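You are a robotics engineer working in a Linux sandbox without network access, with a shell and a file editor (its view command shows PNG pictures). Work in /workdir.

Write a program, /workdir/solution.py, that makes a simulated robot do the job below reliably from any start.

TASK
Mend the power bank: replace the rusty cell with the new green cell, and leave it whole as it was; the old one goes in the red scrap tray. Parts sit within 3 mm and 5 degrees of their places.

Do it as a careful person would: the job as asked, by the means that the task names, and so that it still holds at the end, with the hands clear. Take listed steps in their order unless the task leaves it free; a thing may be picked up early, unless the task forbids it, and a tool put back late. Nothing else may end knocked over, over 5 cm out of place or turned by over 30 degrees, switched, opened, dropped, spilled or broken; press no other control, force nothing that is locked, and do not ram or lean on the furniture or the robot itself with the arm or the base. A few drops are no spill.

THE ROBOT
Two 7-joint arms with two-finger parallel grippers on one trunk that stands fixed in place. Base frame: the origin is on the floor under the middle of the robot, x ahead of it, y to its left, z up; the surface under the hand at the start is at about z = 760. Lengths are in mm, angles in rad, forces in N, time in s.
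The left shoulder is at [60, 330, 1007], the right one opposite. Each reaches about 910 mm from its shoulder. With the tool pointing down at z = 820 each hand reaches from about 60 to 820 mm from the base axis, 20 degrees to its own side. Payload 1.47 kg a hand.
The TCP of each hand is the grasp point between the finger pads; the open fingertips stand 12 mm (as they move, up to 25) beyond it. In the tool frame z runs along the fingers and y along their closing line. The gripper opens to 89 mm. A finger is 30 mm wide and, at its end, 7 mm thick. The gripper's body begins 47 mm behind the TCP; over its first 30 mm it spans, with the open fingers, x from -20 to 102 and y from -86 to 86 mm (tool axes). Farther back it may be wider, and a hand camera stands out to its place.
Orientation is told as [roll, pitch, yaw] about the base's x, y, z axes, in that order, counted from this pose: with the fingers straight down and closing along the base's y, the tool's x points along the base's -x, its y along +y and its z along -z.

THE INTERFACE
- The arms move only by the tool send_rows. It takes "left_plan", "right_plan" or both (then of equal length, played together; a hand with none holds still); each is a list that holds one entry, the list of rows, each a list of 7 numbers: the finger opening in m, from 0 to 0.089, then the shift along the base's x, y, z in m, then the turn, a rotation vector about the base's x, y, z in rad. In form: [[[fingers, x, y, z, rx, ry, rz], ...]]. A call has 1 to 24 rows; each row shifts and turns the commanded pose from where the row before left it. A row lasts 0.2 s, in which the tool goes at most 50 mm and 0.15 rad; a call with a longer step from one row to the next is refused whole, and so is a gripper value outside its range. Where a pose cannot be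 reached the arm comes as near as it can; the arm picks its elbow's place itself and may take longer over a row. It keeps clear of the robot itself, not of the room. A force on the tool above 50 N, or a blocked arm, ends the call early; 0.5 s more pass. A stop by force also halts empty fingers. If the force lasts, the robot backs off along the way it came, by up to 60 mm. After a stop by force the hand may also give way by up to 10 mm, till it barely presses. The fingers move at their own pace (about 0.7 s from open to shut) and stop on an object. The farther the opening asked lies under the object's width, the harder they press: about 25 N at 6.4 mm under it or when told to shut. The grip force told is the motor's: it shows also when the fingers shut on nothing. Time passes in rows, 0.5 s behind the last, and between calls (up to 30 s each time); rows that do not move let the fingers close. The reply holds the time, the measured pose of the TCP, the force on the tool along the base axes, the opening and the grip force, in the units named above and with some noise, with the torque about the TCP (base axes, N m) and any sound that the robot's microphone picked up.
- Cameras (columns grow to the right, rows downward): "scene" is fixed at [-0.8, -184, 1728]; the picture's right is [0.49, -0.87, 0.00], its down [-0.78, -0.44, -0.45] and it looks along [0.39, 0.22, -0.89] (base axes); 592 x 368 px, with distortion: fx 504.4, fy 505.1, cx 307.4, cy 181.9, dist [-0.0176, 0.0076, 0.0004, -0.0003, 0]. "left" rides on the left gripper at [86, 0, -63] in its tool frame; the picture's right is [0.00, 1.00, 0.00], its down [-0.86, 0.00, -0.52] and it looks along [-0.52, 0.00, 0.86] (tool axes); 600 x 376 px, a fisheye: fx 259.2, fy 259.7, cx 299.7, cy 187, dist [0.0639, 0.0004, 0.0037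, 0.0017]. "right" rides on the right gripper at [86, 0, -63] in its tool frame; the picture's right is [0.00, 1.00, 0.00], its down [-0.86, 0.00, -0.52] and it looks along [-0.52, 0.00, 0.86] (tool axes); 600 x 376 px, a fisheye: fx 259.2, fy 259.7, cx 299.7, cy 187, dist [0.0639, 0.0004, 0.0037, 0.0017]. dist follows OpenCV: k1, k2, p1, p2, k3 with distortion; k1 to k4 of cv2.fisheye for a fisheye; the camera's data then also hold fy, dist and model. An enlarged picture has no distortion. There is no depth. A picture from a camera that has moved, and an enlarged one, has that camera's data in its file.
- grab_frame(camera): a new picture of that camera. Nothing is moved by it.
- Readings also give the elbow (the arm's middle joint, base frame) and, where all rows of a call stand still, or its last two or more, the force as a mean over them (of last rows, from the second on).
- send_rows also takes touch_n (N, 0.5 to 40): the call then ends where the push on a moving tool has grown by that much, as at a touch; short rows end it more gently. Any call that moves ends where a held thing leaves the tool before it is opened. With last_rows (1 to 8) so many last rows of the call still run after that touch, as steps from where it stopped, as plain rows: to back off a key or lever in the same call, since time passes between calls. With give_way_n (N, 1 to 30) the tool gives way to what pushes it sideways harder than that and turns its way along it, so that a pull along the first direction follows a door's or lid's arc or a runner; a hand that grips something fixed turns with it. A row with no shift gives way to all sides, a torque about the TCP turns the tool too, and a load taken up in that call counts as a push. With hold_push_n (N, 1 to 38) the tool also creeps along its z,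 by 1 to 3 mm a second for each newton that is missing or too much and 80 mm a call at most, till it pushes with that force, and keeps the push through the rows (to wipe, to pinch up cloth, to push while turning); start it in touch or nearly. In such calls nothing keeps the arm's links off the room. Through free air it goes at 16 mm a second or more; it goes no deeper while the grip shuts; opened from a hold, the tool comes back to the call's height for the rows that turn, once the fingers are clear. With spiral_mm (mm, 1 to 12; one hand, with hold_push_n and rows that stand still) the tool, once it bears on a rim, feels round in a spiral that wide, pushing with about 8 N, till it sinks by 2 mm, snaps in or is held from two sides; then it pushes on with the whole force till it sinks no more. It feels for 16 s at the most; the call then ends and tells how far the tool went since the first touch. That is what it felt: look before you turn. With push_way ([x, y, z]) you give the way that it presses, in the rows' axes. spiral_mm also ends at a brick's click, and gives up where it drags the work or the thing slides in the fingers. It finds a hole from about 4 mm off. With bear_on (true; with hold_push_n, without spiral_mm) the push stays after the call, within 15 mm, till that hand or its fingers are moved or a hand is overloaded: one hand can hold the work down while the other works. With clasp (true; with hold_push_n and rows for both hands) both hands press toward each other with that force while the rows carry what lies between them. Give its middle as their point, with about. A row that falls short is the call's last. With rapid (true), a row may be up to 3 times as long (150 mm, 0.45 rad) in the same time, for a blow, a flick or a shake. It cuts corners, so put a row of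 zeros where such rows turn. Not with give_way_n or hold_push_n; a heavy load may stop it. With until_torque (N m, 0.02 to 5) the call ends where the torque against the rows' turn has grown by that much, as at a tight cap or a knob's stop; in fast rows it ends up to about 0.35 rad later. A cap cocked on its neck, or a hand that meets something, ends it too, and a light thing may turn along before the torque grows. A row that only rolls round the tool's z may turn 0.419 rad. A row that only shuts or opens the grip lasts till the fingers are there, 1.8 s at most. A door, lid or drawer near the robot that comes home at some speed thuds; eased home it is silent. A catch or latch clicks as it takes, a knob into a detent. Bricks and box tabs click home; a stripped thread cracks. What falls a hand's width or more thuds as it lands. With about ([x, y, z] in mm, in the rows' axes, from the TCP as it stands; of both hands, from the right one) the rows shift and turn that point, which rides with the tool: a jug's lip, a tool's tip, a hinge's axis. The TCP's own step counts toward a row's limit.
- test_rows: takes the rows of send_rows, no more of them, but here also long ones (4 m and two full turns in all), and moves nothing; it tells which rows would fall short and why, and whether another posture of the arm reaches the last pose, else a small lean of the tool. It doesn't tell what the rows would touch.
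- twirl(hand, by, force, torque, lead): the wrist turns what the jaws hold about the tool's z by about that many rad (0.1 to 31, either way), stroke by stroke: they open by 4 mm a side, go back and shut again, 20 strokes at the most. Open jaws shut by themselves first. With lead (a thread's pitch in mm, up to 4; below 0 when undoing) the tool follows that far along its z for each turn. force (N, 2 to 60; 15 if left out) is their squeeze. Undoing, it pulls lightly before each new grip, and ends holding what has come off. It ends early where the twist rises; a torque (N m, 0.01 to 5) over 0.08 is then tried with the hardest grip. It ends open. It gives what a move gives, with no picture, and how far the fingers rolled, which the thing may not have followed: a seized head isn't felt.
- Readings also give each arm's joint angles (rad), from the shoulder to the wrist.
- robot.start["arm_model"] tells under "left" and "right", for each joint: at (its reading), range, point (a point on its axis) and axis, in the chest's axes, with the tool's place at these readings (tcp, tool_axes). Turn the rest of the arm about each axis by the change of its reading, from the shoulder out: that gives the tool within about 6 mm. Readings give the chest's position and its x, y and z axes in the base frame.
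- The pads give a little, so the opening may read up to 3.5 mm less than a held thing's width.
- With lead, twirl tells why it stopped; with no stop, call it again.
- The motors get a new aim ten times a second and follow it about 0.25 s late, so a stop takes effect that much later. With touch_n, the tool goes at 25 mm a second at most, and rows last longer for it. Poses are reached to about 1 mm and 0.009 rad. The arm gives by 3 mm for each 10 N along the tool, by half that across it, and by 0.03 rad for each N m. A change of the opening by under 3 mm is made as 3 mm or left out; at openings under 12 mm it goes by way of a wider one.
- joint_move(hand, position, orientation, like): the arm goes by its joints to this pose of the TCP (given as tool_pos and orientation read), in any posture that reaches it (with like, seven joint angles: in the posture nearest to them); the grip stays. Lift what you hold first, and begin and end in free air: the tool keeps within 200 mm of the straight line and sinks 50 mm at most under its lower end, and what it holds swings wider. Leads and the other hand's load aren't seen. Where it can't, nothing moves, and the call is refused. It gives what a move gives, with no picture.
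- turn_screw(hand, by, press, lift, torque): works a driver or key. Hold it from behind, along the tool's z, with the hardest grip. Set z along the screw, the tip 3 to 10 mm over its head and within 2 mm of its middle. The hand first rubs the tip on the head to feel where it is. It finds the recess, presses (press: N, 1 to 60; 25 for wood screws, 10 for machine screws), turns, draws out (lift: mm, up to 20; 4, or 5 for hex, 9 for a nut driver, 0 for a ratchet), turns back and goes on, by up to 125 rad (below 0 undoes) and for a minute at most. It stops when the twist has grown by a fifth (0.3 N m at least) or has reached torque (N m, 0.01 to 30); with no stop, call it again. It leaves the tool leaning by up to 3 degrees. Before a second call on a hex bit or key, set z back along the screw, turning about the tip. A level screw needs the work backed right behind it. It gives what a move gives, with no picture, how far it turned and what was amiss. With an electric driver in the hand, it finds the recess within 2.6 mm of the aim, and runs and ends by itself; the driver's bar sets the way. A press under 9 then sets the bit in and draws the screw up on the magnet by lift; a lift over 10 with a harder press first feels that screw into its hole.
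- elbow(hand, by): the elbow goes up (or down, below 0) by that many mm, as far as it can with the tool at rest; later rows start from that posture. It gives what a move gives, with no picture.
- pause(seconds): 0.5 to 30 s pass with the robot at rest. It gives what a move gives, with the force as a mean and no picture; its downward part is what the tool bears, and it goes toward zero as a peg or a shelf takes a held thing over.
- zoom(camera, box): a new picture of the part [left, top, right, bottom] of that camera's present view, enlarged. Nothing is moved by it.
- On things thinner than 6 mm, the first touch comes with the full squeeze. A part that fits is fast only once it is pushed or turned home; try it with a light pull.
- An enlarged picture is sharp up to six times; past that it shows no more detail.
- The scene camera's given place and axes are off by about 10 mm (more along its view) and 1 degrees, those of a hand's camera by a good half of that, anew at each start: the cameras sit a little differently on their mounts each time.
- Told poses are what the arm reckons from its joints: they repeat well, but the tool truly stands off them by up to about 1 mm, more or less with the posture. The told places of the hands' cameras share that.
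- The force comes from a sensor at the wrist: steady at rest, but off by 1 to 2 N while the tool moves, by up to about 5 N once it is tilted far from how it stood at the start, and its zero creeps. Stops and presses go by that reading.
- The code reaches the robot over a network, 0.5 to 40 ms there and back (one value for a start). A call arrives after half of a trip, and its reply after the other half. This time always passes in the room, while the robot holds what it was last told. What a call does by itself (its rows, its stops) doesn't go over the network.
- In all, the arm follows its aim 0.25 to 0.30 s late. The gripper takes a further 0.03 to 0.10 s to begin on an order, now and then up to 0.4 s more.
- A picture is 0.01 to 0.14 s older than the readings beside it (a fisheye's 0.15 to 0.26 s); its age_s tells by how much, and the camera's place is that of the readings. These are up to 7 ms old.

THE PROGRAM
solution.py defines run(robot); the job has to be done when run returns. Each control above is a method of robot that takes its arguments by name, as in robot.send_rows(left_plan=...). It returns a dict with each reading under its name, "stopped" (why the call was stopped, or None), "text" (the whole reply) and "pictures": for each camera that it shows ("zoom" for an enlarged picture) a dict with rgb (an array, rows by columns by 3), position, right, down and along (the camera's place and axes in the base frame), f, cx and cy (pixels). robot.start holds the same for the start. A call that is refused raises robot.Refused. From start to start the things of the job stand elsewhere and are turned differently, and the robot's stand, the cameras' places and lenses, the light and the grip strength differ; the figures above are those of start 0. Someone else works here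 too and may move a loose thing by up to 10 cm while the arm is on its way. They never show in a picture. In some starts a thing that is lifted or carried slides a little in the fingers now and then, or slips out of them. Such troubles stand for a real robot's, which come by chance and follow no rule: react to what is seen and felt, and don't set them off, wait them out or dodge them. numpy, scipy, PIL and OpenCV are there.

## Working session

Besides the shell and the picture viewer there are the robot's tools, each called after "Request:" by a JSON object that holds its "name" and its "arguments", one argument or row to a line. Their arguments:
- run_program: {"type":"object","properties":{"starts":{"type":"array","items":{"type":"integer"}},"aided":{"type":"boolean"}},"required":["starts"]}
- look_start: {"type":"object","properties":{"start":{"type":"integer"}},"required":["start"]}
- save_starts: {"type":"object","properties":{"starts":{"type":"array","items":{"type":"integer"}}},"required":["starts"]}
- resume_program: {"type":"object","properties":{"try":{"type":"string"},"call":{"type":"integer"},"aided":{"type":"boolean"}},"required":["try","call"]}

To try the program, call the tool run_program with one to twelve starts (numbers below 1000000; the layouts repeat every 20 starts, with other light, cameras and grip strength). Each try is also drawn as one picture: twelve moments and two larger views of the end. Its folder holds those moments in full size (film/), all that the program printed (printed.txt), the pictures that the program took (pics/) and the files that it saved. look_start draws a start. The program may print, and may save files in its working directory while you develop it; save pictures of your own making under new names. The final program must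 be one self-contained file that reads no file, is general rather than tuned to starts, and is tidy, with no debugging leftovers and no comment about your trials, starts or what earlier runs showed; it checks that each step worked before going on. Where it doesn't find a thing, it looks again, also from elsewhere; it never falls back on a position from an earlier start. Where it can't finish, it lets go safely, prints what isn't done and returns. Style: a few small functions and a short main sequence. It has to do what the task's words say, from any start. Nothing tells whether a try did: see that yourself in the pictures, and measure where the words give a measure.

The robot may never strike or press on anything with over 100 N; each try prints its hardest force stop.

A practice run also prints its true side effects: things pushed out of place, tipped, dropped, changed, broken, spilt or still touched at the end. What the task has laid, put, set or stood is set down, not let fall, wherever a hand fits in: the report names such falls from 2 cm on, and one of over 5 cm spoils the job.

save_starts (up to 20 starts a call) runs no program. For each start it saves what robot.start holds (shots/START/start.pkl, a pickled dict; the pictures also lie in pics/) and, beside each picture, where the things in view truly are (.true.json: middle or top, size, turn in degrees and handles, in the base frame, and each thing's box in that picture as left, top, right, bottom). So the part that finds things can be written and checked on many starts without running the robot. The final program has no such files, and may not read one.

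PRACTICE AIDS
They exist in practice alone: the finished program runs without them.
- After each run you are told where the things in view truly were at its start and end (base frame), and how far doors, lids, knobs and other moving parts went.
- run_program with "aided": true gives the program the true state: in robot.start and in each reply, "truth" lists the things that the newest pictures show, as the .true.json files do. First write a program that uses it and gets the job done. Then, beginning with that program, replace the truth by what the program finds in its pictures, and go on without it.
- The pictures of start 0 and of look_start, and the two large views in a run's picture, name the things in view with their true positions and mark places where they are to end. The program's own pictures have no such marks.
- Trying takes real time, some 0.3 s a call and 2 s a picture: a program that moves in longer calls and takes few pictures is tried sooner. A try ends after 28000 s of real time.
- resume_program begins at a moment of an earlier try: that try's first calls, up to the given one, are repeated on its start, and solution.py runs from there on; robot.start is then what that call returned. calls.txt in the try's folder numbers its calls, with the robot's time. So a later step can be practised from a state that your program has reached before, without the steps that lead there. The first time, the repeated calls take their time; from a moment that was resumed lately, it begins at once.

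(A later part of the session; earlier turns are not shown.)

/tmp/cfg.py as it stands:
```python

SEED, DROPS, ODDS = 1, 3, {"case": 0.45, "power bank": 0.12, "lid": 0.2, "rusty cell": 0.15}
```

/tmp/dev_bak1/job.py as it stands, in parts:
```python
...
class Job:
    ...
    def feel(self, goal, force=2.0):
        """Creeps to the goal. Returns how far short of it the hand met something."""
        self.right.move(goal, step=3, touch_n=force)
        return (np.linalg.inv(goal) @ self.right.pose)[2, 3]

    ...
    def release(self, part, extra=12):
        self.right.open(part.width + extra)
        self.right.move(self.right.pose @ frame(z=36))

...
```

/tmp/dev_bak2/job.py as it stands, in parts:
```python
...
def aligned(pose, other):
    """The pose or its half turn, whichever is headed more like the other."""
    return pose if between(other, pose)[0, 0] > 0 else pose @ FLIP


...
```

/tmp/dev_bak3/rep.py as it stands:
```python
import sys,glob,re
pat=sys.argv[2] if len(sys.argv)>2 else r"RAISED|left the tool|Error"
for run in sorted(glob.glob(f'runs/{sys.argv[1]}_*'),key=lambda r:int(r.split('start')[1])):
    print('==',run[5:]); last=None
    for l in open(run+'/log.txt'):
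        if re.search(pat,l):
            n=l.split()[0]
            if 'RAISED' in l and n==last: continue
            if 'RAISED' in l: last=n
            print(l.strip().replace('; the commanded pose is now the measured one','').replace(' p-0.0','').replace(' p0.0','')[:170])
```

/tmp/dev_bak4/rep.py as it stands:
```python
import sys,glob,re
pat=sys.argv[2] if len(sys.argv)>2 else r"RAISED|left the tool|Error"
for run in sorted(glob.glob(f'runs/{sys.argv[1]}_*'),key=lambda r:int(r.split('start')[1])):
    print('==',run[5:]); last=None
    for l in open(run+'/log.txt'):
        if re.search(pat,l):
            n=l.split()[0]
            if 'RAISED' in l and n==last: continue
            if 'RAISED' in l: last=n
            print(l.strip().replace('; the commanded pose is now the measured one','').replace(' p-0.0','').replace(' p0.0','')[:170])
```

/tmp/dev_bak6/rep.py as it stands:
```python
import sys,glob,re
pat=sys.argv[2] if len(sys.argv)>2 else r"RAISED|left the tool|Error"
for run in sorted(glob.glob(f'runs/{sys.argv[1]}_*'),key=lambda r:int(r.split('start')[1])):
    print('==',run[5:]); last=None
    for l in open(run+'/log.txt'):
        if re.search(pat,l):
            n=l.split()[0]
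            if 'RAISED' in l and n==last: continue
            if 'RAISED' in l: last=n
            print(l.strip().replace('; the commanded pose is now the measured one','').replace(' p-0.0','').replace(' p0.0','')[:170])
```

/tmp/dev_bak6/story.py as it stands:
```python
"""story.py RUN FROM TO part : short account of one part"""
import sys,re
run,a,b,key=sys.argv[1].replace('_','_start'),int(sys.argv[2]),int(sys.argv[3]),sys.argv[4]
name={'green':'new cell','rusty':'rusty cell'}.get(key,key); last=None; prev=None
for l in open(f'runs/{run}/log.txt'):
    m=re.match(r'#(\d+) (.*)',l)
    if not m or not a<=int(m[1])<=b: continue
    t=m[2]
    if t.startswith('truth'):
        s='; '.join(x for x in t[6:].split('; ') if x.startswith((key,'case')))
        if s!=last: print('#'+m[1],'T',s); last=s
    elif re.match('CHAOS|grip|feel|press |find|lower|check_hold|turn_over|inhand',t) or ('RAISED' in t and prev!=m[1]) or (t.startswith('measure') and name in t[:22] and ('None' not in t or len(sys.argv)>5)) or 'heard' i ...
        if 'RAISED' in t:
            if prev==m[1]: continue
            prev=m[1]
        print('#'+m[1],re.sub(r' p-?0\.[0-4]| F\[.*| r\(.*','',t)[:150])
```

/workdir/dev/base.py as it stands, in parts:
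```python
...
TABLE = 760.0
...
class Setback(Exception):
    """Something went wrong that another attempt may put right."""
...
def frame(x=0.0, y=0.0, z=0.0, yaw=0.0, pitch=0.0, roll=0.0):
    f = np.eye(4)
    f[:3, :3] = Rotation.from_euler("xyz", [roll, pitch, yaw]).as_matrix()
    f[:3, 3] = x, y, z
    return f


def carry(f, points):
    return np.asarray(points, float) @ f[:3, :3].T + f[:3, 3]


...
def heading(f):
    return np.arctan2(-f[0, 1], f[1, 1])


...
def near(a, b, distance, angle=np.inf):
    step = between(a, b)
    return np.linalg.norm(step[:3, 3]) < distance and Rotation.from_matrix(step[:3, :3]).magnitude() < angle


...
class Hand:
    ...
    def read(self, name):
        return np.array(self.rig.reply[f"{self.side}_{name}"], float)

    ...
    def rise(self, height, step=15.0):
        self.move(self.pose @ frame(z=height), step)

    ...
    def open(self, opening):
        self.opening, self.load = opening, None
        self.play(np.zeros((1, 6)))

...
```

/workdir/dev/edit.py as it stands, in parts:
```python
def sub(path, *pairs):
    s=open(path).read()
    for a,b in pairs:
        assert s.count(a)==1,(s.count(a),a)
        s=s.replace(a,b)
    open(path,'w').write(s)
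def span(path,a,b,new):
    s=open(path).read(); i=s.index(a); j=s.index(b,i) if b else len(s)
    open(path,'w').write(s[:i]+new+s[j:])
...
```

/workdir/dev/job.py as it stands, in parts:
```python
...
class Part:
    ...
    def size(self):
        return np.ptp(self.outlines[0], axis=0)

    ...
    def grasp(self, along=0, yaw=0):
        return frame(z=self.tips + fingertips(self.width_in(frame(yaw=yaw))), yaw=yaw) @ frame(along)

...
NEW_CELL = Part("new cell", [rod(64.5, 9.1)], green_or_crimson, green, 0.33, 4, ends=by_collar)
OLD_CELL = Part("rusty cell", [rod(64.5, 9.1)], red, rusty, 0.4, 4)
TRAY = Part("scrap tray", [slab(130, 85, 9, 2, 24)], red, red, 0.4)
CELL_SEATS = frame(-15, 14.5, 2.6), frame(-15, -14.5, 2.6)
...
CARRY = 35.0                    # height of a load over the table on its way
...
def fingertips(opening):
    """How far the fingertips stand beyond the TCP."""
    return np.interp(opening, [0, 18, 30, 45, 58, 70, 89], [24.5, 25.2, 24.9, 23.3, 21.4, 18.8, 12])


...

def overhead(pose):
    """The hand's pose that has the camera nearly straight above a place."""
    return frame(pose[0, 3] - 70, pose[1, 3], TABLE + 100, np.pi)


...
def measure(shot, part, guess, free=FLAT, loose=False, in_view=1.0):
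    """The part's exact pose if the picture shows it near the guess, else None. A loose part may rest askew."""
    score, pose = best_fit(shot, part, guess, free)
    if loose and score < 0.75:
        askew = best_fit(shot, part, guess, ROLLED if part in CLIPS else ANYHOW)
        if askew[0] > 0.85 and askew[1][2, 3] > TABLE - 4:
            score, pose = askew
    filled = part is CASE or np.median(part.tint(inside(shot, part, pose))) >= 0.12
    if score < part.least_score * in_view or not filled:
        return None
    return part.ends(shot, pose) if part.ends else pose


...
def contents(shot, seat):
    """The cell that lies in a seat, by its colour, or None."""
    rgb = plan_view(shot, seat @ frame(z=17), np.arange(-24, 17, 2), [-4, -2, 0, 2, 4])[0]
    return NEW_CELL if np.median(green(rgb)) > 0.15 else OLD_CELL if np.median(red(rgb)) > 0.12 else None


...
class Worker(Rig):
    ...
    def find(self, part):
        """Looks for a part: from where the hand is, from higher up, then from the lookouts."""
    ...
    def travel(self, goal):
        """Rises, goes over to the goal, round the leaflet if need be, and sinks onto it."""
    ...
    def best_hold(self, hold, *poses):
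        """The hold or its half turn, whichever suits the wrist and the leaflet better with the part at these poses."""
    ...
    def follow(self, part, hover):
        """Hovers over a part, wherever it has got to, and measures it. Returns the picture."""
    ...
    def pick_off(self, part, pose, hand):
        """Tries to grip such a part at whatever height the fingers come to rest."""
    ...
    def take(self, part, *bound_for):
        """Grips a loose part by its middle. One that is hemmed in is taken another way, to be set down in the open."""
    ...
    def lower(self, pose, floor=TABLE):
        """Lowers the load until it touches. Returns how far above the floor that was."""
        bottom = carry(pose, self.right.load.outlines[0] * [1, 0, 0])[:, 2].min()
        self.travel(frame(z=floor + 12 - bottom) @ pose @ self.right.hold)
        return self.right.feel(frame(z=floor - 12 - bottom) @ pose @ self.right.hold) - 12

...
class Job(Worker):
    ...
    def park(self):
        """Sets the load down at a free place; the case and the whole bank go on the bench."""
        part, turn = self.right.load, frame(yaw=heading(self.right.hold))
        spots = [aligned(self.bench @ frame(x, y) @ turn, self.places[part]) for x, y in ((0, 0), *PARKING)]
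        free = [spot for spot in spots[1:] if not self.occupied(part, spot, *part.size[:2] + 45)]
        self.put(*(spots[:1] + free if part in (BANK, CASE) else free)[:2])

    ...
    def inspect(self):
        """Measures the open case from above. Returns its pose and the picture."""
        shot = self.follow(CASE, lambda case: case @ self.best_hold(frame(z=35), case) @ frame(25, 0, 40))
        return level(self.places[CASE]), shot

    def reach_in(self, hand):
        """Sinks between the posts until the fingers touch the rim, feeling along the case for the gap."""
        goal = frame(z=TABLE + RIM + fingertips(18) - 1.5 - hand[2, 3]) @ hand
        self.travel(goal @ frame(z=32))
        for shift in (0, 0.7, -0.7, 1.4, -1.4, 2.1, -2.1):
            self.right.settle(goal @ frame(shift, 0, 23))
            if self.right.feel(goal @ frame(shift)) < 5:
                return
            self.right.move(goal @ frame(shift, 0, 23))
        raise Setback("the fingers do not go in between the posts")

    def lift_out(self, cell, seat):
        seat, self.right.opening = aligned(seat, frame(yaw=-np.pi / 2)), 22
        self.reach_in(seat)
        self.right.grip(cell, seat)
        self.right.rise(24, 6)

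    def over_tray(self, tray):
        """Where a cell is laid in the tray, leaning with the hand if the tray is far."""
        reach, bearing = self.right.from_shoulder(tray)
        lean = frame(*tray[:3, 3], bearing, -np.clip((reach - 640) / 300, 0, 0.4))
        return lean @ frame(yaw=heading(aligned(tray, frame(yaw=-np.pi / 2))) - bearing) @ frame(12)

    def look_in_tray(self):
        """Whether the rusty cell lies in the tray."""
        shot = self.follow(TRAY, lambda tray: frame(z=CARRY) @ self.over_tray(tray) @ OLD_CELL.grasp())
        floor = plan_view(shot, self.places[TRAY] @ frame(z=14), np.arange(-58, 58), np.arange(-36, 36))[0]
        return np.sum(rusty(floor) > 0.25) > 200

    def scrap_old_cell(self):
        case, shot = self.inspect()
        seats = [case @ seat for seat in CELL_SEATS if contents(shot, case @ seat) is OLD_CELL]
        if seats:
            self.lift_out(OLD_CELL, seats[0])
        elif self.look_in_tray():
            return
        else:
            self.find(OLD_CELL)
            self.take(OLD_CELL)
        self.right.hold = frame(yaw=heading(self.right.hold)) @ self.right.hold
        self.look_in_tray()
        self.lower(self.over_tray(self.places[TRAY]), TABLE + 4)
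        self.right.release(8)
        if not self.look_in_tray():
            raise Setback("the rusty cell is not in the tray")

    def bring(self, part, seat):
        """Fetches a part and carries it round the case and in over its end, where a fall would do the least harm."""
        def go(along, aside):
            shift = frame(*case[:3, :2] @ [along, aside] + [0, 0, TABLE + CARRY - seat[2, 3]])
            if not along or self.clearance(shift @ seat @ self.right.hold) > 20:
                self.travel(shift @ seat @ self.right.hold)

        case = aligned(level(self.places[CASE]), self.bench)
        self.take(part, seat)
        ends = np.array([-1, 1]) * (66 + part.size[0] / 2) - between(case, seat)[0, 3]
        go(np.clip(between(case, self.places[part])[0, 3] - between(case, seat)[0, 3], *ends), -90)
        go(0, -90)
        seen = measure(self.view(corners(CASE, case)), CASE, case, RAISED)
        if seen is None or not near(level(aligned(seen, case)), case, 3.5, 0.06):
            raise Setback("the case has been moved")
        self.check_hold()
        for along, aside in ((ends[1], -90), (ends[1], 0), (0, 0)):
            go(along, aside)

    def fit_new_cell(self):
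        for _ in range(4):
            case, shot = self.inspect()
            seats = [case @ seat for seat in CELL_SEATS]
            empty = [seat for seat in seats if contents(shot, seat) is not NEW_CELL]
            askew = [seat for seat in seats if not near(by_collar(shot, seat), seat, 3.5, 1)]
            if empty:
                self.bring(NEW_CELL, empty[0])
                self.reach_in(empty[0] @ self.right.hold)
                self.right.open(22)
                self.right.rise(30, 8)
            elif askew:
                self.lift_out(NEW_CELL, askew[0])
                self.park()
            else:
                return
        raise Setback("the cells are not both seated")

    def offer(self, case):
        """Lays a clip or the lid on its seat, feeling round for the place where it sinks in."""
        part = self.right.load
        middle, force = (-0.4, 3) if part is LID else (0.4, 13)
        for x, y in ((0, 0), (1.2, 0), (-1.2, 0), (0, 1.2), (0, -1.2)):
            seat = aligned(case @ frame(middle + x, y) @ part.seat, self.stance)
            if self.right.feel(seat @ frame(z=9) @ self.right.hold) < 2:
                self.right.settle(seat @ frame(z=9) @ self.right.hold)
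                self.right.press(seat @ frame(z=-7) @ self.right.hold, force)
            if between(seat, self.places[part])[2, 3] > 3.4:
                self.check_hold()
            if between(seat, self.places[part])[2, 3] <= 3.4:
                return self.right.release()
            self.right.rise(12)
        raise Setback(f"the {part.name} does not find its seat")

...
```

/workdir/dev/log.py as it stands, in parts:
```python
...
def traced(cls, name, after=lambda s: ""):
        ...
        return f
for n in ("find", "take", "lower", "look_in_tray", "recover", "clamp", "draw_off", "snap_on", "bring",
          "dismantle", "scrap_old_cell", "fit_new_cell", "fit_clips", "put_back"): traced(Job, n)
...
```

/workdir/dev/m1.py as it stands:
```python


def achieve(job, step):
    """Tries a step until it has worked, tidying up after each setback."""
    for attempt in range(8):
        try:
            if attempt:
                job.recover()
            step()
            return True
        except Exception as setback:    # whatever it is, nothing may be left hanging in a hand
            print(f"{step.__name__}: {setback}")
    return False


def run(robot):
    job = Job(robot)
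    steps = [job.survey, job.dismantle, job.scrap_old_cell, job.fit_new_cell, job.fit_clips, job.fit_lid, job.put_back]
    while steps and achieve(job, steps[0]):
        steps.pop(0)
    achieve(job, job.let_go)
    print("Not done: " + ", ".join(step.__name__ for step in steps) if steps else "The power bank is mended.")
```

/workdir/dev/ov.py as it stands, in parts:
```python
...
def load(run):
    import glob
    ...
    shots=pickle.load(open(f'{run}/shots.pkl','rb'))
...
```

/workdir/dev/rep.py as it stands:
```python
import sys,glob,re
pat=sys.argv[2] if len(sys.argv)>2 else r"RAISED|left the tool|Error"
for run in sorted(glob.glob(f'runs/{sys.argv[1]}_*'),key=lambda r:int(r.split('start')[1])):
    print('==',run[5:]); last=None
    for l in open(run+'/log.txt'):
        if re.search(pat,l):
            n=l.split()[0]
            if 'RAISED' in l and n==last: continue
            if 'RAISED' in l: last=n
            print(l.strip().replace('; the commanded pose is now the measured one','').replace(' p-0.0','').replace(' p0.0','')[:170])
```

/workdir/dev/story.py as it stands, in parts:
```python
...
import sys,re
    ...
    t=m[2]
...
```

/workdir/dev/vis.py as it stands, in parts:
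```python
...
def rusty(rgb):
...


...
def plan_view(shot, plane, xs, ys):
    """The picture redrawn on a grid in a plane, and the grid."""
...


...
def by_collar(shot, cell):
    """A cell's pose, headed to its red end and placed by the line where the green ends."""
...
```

View /workdir/pics/m.png

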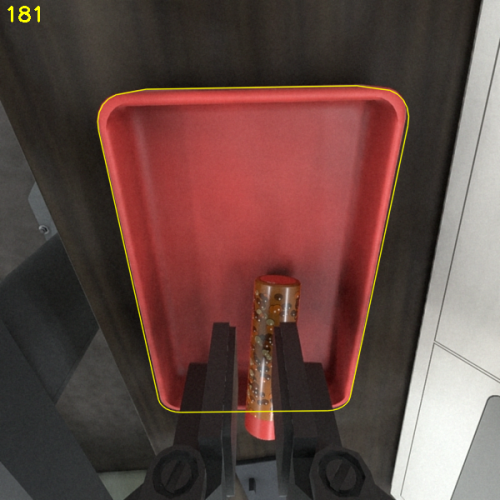

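```bash
cd /workdir && cp -r dev /tmp/dev_bak7 && python - <<'E'
exec(open('dev/edit.py').read())
sub(J,
('''        if askew[0] > 0.85 and askew[1][2, 3] > TABLE - 4:''',
 '''        if askew[0] > 0.85 and carry(askew[1], part.outlines[0])[:, 2].min() > TABLE - 4:'''),
('''            if self.right.feel(goal @ frame(shift)) < 5:''',
 '''            if self.right.feel(goal @ frame(shift)) < (3.2 if self.right.load else 5):'''),
)
span(J,'    def look_in_tray(self):','    def bring(self, part, seat):','''    def look_in_tray(self):
        """The rusty spots within the tray's walls, in its frame, if there are enough of them for the cell."""
        shot = self.follow(TRAY, lambda tray: frame(z=CARRY) @ self.over_tray(tray) @ OLD_CELL.grasp())
        rgb, grid = plan_view(shot, self.places[TRAY] @ frame(z=14), np.arange(-58, 59), np.arange(-36, 37))
        spots = grid[rusty(rgb) > 0.25]
        return spots if len(spots) > 200 else []

    def fetch_old_cell(self):
        """Takes the rusty cell from the case, from the table or off the tray's rim, unless it lies well in the tray."""
        case, shot = self.inspect()
        seats = [case @ seat for seat in CELL_SEATS if contents(shot, case @ seat) is OLD_CELL]
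        if seats:
            return self.lift_out(OLD_CELL, seats[0])
        spots = self.look_in_tray()
        if not len(spots):
            self.find(OLD_CELL)
            self.take(OLD_CELL)
        elif np.any(np.percentile(np.abs(spots), 97, axis=0) > [52, 32]):
            dx, dy, x, y = cv2.fitLine(spots, cv2.DIST_HUBER, 0, 0.01, 0.01)[:, 0]
            pose = self.places[TRAY] @ frame(x, y, 4, np.arctan2(dy, dx))
            self.pick_off(OLD_CELL, pose, pose @ self.best_hold(OLD_CELL.grasp(), pose))

    def scrap_old_cell(self):
        self.fetch_old_cell()
        if self.right.load:
            self.right.hold = frame(yaw=heading(self.right.hold)) @ self.right.hold
            self.look_in_tray()
            self.lower(self.over_tray(self.places[TRAY]), TABLE + 4)
            self.right.release(8)
        if not len(self.look_in_tray()):
            raise Setback("the rusty cell is not in the tray")

''')
span(J,'    def fit_new_cell(self):','    def offer(self, case):','''    def sits_well(self, shot, seat):
        """Whether a cell lies the right way round in its seat and, by the feel of its top, right down in it."""
        top, self.right.opening = aligned(seat, self.right.pose) @ frame(z=NEW_CELL.size[2] + fingertips(0)), 0
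        self.travel(top @ frame(z=15))
        excess = self.right.feel(top @ frame(z=-3)) - 3
        self.right.rise(20)
        return excess < 2.5 and near(by_collar(shot, seat), seat, 3.5, 1)

    def fit_new_cell(self):
        for _ in range(4):
            case, shot = self.inspect()
            seats = [case @ seat for seat in CELL_SEATS]
            empty = [seat for seat in seats if contents(shot, seat) is not NEW_CELL]
            faulty = empty or [seat for seat in seats if not self.sits_well(shot, seat)]
            if not faulty:
                return
            if empty:
                self.bring(NEW_CELL, empty[0])
                self.reach_in(empty[0] @ self.right.hold)
                self.right.open(22)
                self.right.rise(30, 8)
            else:
                self.lift_out(NEW_CELL, faulty[0])
                self.park()
        raise Setback("the cells are not both seated")

''')
E
cat dev/edit.py; grep -n "def bring" -B3 -A3 dev/job.py; grep -n "def offer" -B3 -A2 dev/job.py; grep -h "measure.* -> (.* p-\?[1-9]" runs/05[1-6]_*/log.txt | grep -v "p-\?2[4-7]\." | grep " 3 -> " | cut -c1-170 | head -40
```

```text
def sub(path, *pairs):
    s=open(path).read()
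    for a,b in pairs:
        assert s.count(a)==1,(s.count(a),a)
        s=s.replace(a,b)
    open(path,'w').write(s)
def span(path,a,b,new):
    s=open(path).read(); i=s.index(a); j=s.index(b,i) if b else len(s)
    open(path,'w').write(s[:i]+new+s[j:])
J,B,V='dev/job.py','dev/base.py','dev/vis.py'
604-        if not len(self.look_in_tray()):
605-            raise Setback("the rusty cell is not in the tray")
606-
607:    def bring(self, part, seat):
608-        """Fetches a part and carries it round the case and in over its end, where a fall would do the least harm."""
609-        def go(along, aside):
610-            shift = frame(*case[:3, :2] @ [along, aside] + [0, 0, TABLE + CARRY - seat[2, 3]])
649-                self.park()
650-        raise Setback("the cells are not both seated")
651-
652:    def offer(self, case):
653-        """Lays a clip or the lid on its seat, feeling round for the place where it sinks in."""
654-        part = self.right.load
#304 measure [lid (870.9 -4.0 760.0 y84.1 p-0.0)] 3 -> (861.1 -15.5 761.7 y46.7 p7.0) 0.23 0.24 0.49 0.36 0.00 0.96 0.37 0.53
#304 measure [lid (869.7 -7.8 760.0 y86.3 p-0.0)] 3 -> (850.5 -35.2 764.5 y47.1 p7.0) 0.22 0.24 0.50 0.35 0.00 0.96 0.51 0.00
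#171 measure [new cell (376.4 -165.7 760.0 y104.4 p-0.0)] 3 -> (377.4 -162.0 758.8 y98.7 p13.3) 0.53 0.57 0.31 0.33 0.34 0.97 0.99 0.98
#175 measure [new cell (377.4 -162.0 758.8 y98.7 p13.3)] 3 -> (377.4 -165.5 759.6 y98.3 p13.4) 0.75 0.69
#14 measure [power bank (878.2 -782.5 760.0 y90.0 p-0.0)] 3 -> (846.7 -729.2 784.5 y99.1 p-5.2) 0.64 0.74 0.63 0.38 0.60 0.86 0.28 0.75
#326 measure [new cell (414.1 -39.3 760.0 y-139.9 p-0.0)] 3 -> (413.8 -41.7 759.2 y-136.4 p13.3) 0.51 0.56 0.30 0.34 0.31 0.97 0.86 0.94
#330 measure [new cell (413.8 -41.7 759.2 y-136.4 p13.3)] 3 -> (416.0 -39.4 759.9 y-134.9 p13.1) 0.60 0.34 0.56 0.54 0.63 0.54 0.58 0.59
#366 measure [new cell (470.3 -385.6 760.0 y-90.0 p0.0)] 3 -> (470.2 -390.7 776.8 y-89.6 p8.1) 0.27 0.49 0.54 0.70 0.60 0.97 0.97 0.98
#374 measure [new cell (469.5 -398.4 760.0 y-93.1 p8.1)] 3 -> (467.6 -400.0 759.8 y-91.6 p8.1) 0.22 0.47 0.45 0.56 0.59 0.62 0.53 0.64
#397 measure [new cell (452.4 -381.6 760.0 y-87.9 p-0.0)] 3 -> (469.8 -392.0 777.9 y-72.6 p-22.6) 0.41 0.51 0.81 0.41 0.51 0.86 0.44 0.56
#738 measure [new cell (488.5 -408.8 760.0 y-90.0 p-0.0)] 3 -> (482.3 -394.0 777.5 y-85.3 p2.2) 0.55 0.49 0.53 0.32 0.86 0.53 0.44 0.59
#750 measure [new cell (482.8 -395.7 760.0 y-87.0 p-0.0)] 3 -> (483.5 -391.8 778.5 y-87.0 p-4.7) 0.56 0.56 0.82 0.79 0.88 0.66 0.71 0.61
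#754 measure [new cell (482.8 -395.7 760.0 y-87.0 p-0.0)] 3 -> (482.5 -396.9 775.4 y-84.3 p10.4) 0.47 0.72 0.86 0.60 0.96 0.74 0.70 0.73
#765 measure [new cell (480.0 -400.0 762.5 y-87.6 p9.9)] 3 -> (480.3 -400.4 762.4 y-85.2 p10.3) 0.39 0.56 0.64 0.61 0.44 0.60 0.57 0.61
#161 measure [new cell (569.6 -261.1 760.0 y104.2 p-0.0)] 3 -> (573.7 -265.8 757.7 y-76.4 p-7.3) 0.71 0.71 0.86 0.84 0.61 0.86 0.84 0.84
#98 measure [lid (387.0 -385.0 760.0 y90.0 p-0.0)] 3 -> (387.7 -389.3 774.6 y90.1 p-6.2) 0.62 0.56 0.51 0.56 0.93 0.54 1.00 1.00 0.71 1.00 1.00 0.81 1.00 1.00 1.00 1.00
```

```bash
cd /workdir && python - <<'E'
exec(open('dev/edit.py').read())
sub(J,
('''carry(askew[1], part.outlines[0])[:, 2].min() > TABLE - 4:''','''lower_end(part, askew[1]) > TABLE - 4:'''),
('''def overhead(pose):''','''def lower_end(part, pose):
    """The height of a part's underside at its lower end."""
    return pose[2, 3] - abs(pose[2, 0]) * part.size[0] / 2


def overhead(pose):'''),
('''        bottom = carry(pose, self.right.load.outlines[0] * [1, 0, 0])[:, 2].min()
''','''        bottom = lower_end(self.right.load, pose)
'''),
)
E
cat >> dev/log.py <<'E'
traced(Job, "sits_well")
E
sed -i 's/"look_in_tray", "recover"/"fetch_old_cell", "recover"/' dev/log.py
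cat dev/base.py dev/vis.py dev/job.py dev/m1.py dev/log.py /tmp/cfg.py dev/chaos2.py > solution.py; python -c "import solution"; rm -f log.txt; awk 'length>120' dev/base.py dev/vis.py dev/job.py dev/m1.py
```

```text
(no output)
```

Request:
{"name": "run_program", "arguments": {
  "starts": [81,82,86,87,88,89],
  "aided": true
}}

```text
start 81: the program ran to its end; ended at 467 s after 371 calls; force stops 0; side effects: none; picture: runs/057_start81/film.png
truly, at the start (base frame, mm): power bank case middle [448.0, -148.0, 773.0], turned -114.0 degrees; green cell middle [416.0, -38.0, 769.0], turned -133.0 degrees; power bank lid middle [448.0, -148.0, 780.0], turned -114.0 degrees; red scrap tray top [367.0, 242.0, 764.0], turned -95.0 degrees; leaflet middle [537.0, 265.0, 893.0], turned -90.0 degrees; cell rest middle [363.0, 57.0, 766.0], turned -83.0 degrees; red scrap tray middle [367.0, 242.0, 772.0], turned -95.0 degrees; suction cup middle [700.0, -110.0, 781.0], turned 90.0 degrees
truly, at the end (base frame, mm): power bank case middle [448.0, -148.0, 773.0], turned -114.0 degrees; green cell middle [441.0, -128.0, 772.0], turned -114.0 degrees; power bank lid middle [448.0, -148.0, 780.0], turned -114.0 degrees; rusty cell middle [365.0, 229.0, 773.0], turned -96.0 degrees; red scrap tray top [367.0, 242.0, 764.0], turned -95.0 degrees; cell rest middle [363.0, 57.0, 766.0], turned -83.0 degrees; suction cup middle [700.0, -110.0, 781.0], turned 90.0 degrees; leaflet middle [537.0, 265.0, 893.0], turned -90.0 degrees; red scrap tray middle [367.0, 242.0, 772.0], turned -95.0 degrees; warming plate middle [735.0, 150.0, 794.0], turned 90.0 degrees
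truly, parts that move: screwdriver swivel cap turns from 0 (shut) to 360 (open) degrees: -0 at the start, -0 to -0 on the way, -0 at the end
dismantle: the power bank slipped out of the fingers
dismantle: the case slipped out of the fingers
scrap_old_cell: the rusty cell slipped out of the fingers
The power bank is mended.

start 82: the program ran to its end; ended at 486 s after 367 calls; force stops 0; side effects: none; picture: runs/057_start82/film.png
truly, at the start (base frame, mm): power bank case middle [462.0, -157.0, 773.0], turned -93.0 degrees; green cell middle [572.0, -263.0, 769.0], turned -76.0 degrees; power bank lid middle [462.0, -157.0, 780.0], turned -93.0 degrees; red scrap tray top [414.0, 172.0, 764.0], turned -78.0 degrees; leaflet middle [604.0, 190.0, 893.0], turned -90.0 degrees; red scrap tray middle [414.0, 172.0, 772.0], turned -78.0 degrees; cell rest middle [457.0, -8.0, 766.0], turned -98.0 degrees; warming plate middle [785.0, 100.0, 794.0], turned 90.0 degrees; warming plate cord middle [772.0, 305.0, 767.0]; suction cup middle [750.0, -160.0, 781.0], turned 90.0 degrees; warming plate plug middle [780.0, 393.0, 818.0], turned 0.0 degrees
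truly, at the end (base frame, mm): power bank case middle [462.0, -157.0, 773.0], turned -93.0 degrees; green cell middle [449.0, -142.0, 772.0], turned -93.0 degrees; power bank lid middle [462.0, -157.0, 780.0], turned -93.0 degrees; rusty cell middle [416.0, 157.0, 773.0], turned 101.0 degrees; red scrap tray top [414.0, 171.0, 764.0], turned -78.0 degrees; cell rest middle [457.0, -8.0, 766.0], turned -98.0 degrees; suction cup middle [750.0, -160.0, 781.0], turned 90.0 degrees; red scrap tray middle [414.0, 171.0, 772.0], turned -78.0 degrees; leaflet middle [604.0, 190.0, 893.0], turned -90.0 degrees; warming plate middle [785.0, 100.0, 794.0], turned 90.0 degrees
truly, parts that move: screwdriver swivel cap turns from 0 (shut) to 360 (open) degrees: -0 at the start, -0 to -0 on the way, -0 at the end
scrap_old_cell: the rusty cell slipped out of the fingers
The power bank is mended.

start 86: the program ran to its end; ended at 974 s after 813 calls; force stops 0; side effects: none; picture: runs/057_start86/film.png
truly, at the start (base frame, mm): power bank case middle [493.0, -203.0, 773.0], turned -68.0 degrees; green cell middle [389.0, -94.0, 769.0], turned 59.0 degrees; power bank lid middle [493.0, -203.0, 780.0], turned -68.0 degrees; red scrap tray top [363.0, 255.0, 764.0], turned -82.0 degrees; leaflet middle [540.0, 178.0, 893.0], turned -89.0 degrees; cell rest middle [369.0, 18.0, 766.0], turned -121.0 degrees; red scrap tray middle [363.0, 255.0, 772.0], turned -82.0 degrees
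truly, at the end (base frame, mm): 
truly, parts that move: screwdriver swivel cap turns from 0 (shut) to 360 (open) degrees: -0 at the start, -0 to -0 on the way, -0 at the end
dismantle: the lid slipped out of the fingers
dismantle: the case slipped out of the fingers
scrap_old_cell: the rusty cell slipped out of the fingers
fit_lid: the lid does not find its seat
fit_lid: the lid does not find its seat
fit_lid: the lid does not find its seat
fit_lid: the lid does not find its seat
fit_lid: the lid slipped out of the fingers
fit_lid: the lid does not find its seat
fit_lid: the lid does not find its seat
fit_lid: the lid does not find its seat
Not done: fit_lid, put_back

start 87: the program ran to its end; ended at 561 s after 432 calls; force stops 0; side effects: none; picture: runs/057_start87/film.png
truly, at the start (base frame, mm): power bank case middle [423.0, -142.0, 773.0], turned -143.0 degrees; green cell middle [566.0, -229.0, 769.0], turned -112.0 degrees; power bank lid middle [423.0, -142.0, 780.0], turned -143.0 degrees; red scrap tray top [412.0, 166.0, 764.0], turned -101.0 degrees; leaflet middle [584.0, 151.0, 893.0], turned -90.0 degrees; red scrap tray middle [412.0, 166.0, 772.0], turned -101.0 degrees; cell rest middle [420.0, -9.0, 766.0], turned -102.0 degrees; warming plate middle [785.0, 50.0, 794.0], turned 90.0 degrees
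truly, at the end (base frame, mm): power bank case middle [423.0, -142.0, 773.0], turned -143.0 degrees; green cell middle [427.0, -121.0, 772.0], turned -143.0 degrees; power bank lid middle [423.0, -142.0, 780.0], turned -143.0 degrees; rusty cell middle [410.0, 152.0, 773.0], turned -103.0 degrees; red scrap tray top [413.0, 166.0, 764.0], turned -101.0 degrees; cell rest middle [420.0, -9.0, 766.0], turned -102.0 degrees; leaflet middle [584.0, 151.0, 893.0], turned -90.0 degrees; red scrap tray middle [413.0, 166.0, 772.0], turned -101.0 degrees; suction cup middle [750.0, -210.0, 781.0], turned 90.0 degrees
truly, parts that move: screwdriver swivel cap turns from 0 (shut) to 360 (open) degrees: -0 at the start, -0 to -0 on the way, -0 at the end
dismantle: the power bank slipped out of the fingers
dismantle: the lid slipped out of the fingers
dismantle: the case slipped out of the fingers
The power bank is mended.

start 88: the program ran to its end; ended at 740 s after 570 calls; force stops 0; side effects: none; picture: runs/057_start88/film.png
truly, at the start (base frame, mm): power bank case middle [533.0, -227.0, 773.0], turned -81.0 degrees; green cell middle [457.0, -116.0, 769.0], turned -29.0 degrees; power bank lid middle [533.0, -227.0, 780.0], turned -81.0 degrees; red scrap tray top [454.0, 129.0, 764.0], turned -90.0 degrees; red scrap tray middle [454.0, 129.0, 772.0], turned -90.0 degrees; cell rest middle [439.0, -23.0, 766.0], turned -81.0 degrees; leaflet middle [645.0, 108.0, 893.0], turned -89.0 degrees
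truly, at the end (base frame, mm): power bank case middle [532.0, -227.0, 773.0], turned -80.0 degrees; green cell middle [516.0, -215.0, 772.0], turned -80.0 degrees; power bank lid middle [532.0, -227.0, 780.0], turned -80.0 degrees; rusty cell middle [455.0, 118.0, 773.0], turned 91.0 degrees; red scrap tray top [455.0, 129.0, 764.0], turned -90.0 degrees; cell rest middle [436.0, -23.0, 766.0], turned -84.0 degrees; suction cup middle [800.0, -210.0, 781.0], turned 90.0 degrees; leaflet middle [650.0, 109.0, 893.0], turned -88.0 degrees; red scrap tray middle [455.0, 129.0, 772.0], turned -90.0 degrees; warming plate middle [835.0, 50.0, 794.0], turned 90.0 degrees
truly, parts that move: screwdriver swivel cap turns from 0 (shut) to 360 (open) degrees: -0 at the start, -0 to -0 on the way, -0 at the end; warming plate heat dial turns from 0 (shut) to 240 (open) degrees: 0 at the start, 0 to 0 on the way, 0 at the end
dismantle: the lid slipped out of the fingers
dismantle: the case slipped out of the fingers
scrap_old_cell: the rusty cell slipped out of the fingers
scrap_old_cell: the rusty cell was hemmed in
The power bank is mended.

start 89: the program ran to its end; ended at 497 s after 385 calls; force stops 0; side effects: none; picture: runs/057_start89/film.png
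truly, at the start (base frame, mm): power bank case middle [327.0, -242.0, 773.0], turned -88.0 degrees; green cell middle [518.0, -328.0, 769.0], turned 44.0 degrees; power bank lid middle [327.0, -242.0, 780.0], turned -88.0 degrees; red scrap tray top [324.0, 88.0, 764.0], turned -87.0 degrees; leaflet middle [495.0, 111.0, 893.0], turned -88.0 degrees; cell rest middle [339.0, -74.0, 766.0], turned -114.0 degrees; red scrap tray middle [324.0, 88.0, 772.0], turned -87.0 degrees; warming plate middle [685.0, 0.0, 794.0], turned 90.0 degrees; suction cup middle [650.0, -260.0, 781.0], turned 90.0 degrees
truly, at the end (base frame, mm): power bank case middle [326.0, -242.0, 773.0], turned -88.0 degrees; green cell middle [311.0, -226.0, 772.0], turned -88.0 degrees; power bank lid middle [326.0, -242.0, 780.0], turned -88.0 degrees; rusty cell middle [325.0, 76.0, 773.0], turned -86.0 degrees; red scrap tray top [324.0, 89.0, 764.0], turned -87.0 degrees; cell rest middle [339.0, -74.0, 766.0], turned -114.0 degrees; suction cup middle [650.0, -260.0, 781.0], turned 90.0 degrees; red scrap tray middle [324.0, 89.0, 772.0], turned -87.0 degrees; leaflet middle [495.0, 111.0, 893.0], turned -88.0 degrees
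truly, parts that move: screwdriver swivel cap turns from 0 (shut) to 360 (open) degrees: -0 at the start, -0 to -0 on the way, -0 at the end
fit_lid: the lid slipped out of the fingers
The power bank is mended.
```

```bash
cd /workdir && python dev/rep.py 057 'CHAOS|sits_well|fetch_old|pick_off' | cut -c1-150 | head -70; python dev/story.py 057_86 55 130 lid | head -50
```

```text
== 057_start81
#55 CHAOS drops power bank (446.6 -148.1 798.8 y66.0 p-0.1)
#138 CHAOS drops case (371.7 -184.9 783.5 y90.0 p-0.3)
#155 fetch_old_cell [] -> None
#160 CHAOS drops rusty cell (367.0 230.5 791.3 y-95.4 p3.5)
#171 fetch_old_cell [] -> None
#219 sits_well [ (385.4 -168.2 762.6 y-90.4)] -> True
#225 sits_well [ (356.4 -168.0 762.6 y-90.4)] -> True
== 057_start82
#140 fetch_old_cell [] -> None
#143 CHAOS drops rusty cell (421.6 140.1 789.6 y-80.0 p0.1)
#159 pick_off [rusty cell (421.0 144.0 764.0 y-86.1) (421.0 144.0 793.2 y93.9)] -> None
#159 fetch_old_cell [] -> None
#214 sits_well [ (465.3 -366.7 762.6 y-90.5)] -> True
#220 sits_well [ (436.3 -366.4 762.6 y-90.5)] -> True
== 057_start86
#80 CHAOS drops case (376.4 -274.4 810.5 y90.9 p-25.4)
#205 fetch_old_cell [] -> None
#220 fetch_old_cell [] -> None
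#283 sits_well [ (396.1 -260.1 762.6 y-90.5)] -> True
#289 sits_well [ (367.1 -259.8 762.6 y-90.5)] -> True
== 057_start87
#54 CHAOS drops power bank (422.9 -141.3 798.8 y37.2 p-0.1)
#81 CHAOS drops lid (420.4 -441.4 840.9 y-89.4 p25.8)
#100 CHAOS drops case (420.3 -348.6 783.8 y90.3 p0.1)
#233 fetch_old_cell [] -> None
#289 sits_well [ (438.4 -334.0 762.6 y-90.6)] -> True
#295 sits_well [ (409.4 -333.7 762.6 y-90.6)] -> True
== 057_start88
#67 CHAOS drops lid (484.5 -362.3 839.6 y-90.0 p25.8)
#197 CHAOS drops case (485.1 -344.7 810.8 y90.0 p-25.9)
#227 fetch_old_cell [] -> None
#229 CHAOS drops rusty cell (458.0 -51.1 790.2 y-88.9 p0.1)
#276 fetch_old_cell [] RAISED the rusty cell was hemmed in
#336 fetch_old_cell [] -> None
#392 sits_well [ (493.5 -320.1 762.6 y-90.6)] -> True
#398 sits_well [ (464.5 -319.8 762.6 y-90.6)] -> True
== 057_start89
#144 fetch_old_cell [] -> None
#200 sits_well [ (349.4 -326.4 762.6 y-90.5)] -> True
#206 sits_well [ (320.4 -326.1 762.6 y-90.5)] -> True
#59 T case [378 -279 813] -89/26; lid [378 -282 820] -89/26
#59 inhand power bank [  0.2   0.2 -15. ] yaw 1 tilt 26 hold (-0.3 -0.0 35.2 y-180.0)
#59 check_hold [] -> None (-0.7 0.4 35.0 y179.1)
#61 feel [(377.6 -256.4 801.9 y90.9 p64.0) 4] -> -1.2 l(375.6 -257.5 801.3 y91.1 p64.1)
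#62 grip [case (377.9 -274.0 801.6 y90.9 p-26.0)] -> None l(377.1 -257.1 801.5 y90.9 p64.1)
#63 reply 101.1 ['heard: pop'] [378.6, -298.1, 853.0]
#65 travel [(378.9 -433.3 797.0 y88.1)] RAISED the lid slipped out of the fingers
#76 feel [(377.3 -311.7 808.2 y90.9 p-25.9) 3] -> 0.4
#77 grip [case (376.8 -274.5 800.2 y90.9 p-25.9)] -> None
#80 CHAOS drops case (376.4 -274.4 810.5 y90.9 p-25.4)
#82 travel [(378.5 -305.1 795.5 y90.0)] RAISED the case slipped out of the fingers
#91 T case [376 -276 773] -89/0; lid [466 -446 770] -111/180
#93 measure [lid (466.7 -446.2 760.0 y69.2)] 3 -> (466.8 -446.7 760.0 y68.1) 0.99 0.98 0.99 0.71
#95 measure [lid (466.8 -446.7 760.0 y68.1)] 3 -> (466.5 -446.3 760.0 y69.9) 0.89 0.99 0.88 0.97
#95 find [lid] -> (466.8 -446.7 760.0 y-111.9) 
#100 measure [lid (466.8 -446.7 760.0 y-111.9)] 3 -> (466.1 -446.3 760.0 y-110.7) 0.98 0.97 1.00 0.55
#107 feel [(466.1 -446.3 784.9 y69.3) 3] -> 0.4
#108 grip [lid (466.1 -446.3 760.0 y-110.7)] -> None
#113 feel [(378.5 -434.3 773.4 y90.0)] -> 11.6
#113 lower [(378.5 -434.0 760.0 y-90.0)] -> -0.4 
#119 T case [376 -276 773] -89/0; lid [379 -434 770] -90/180
#124 feel [(376.4 -305.7 783.4 y90.7) 3] -> 0.3
#125 grip [case (376.0 -275.7 760.0 y90.7)] -> None
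```

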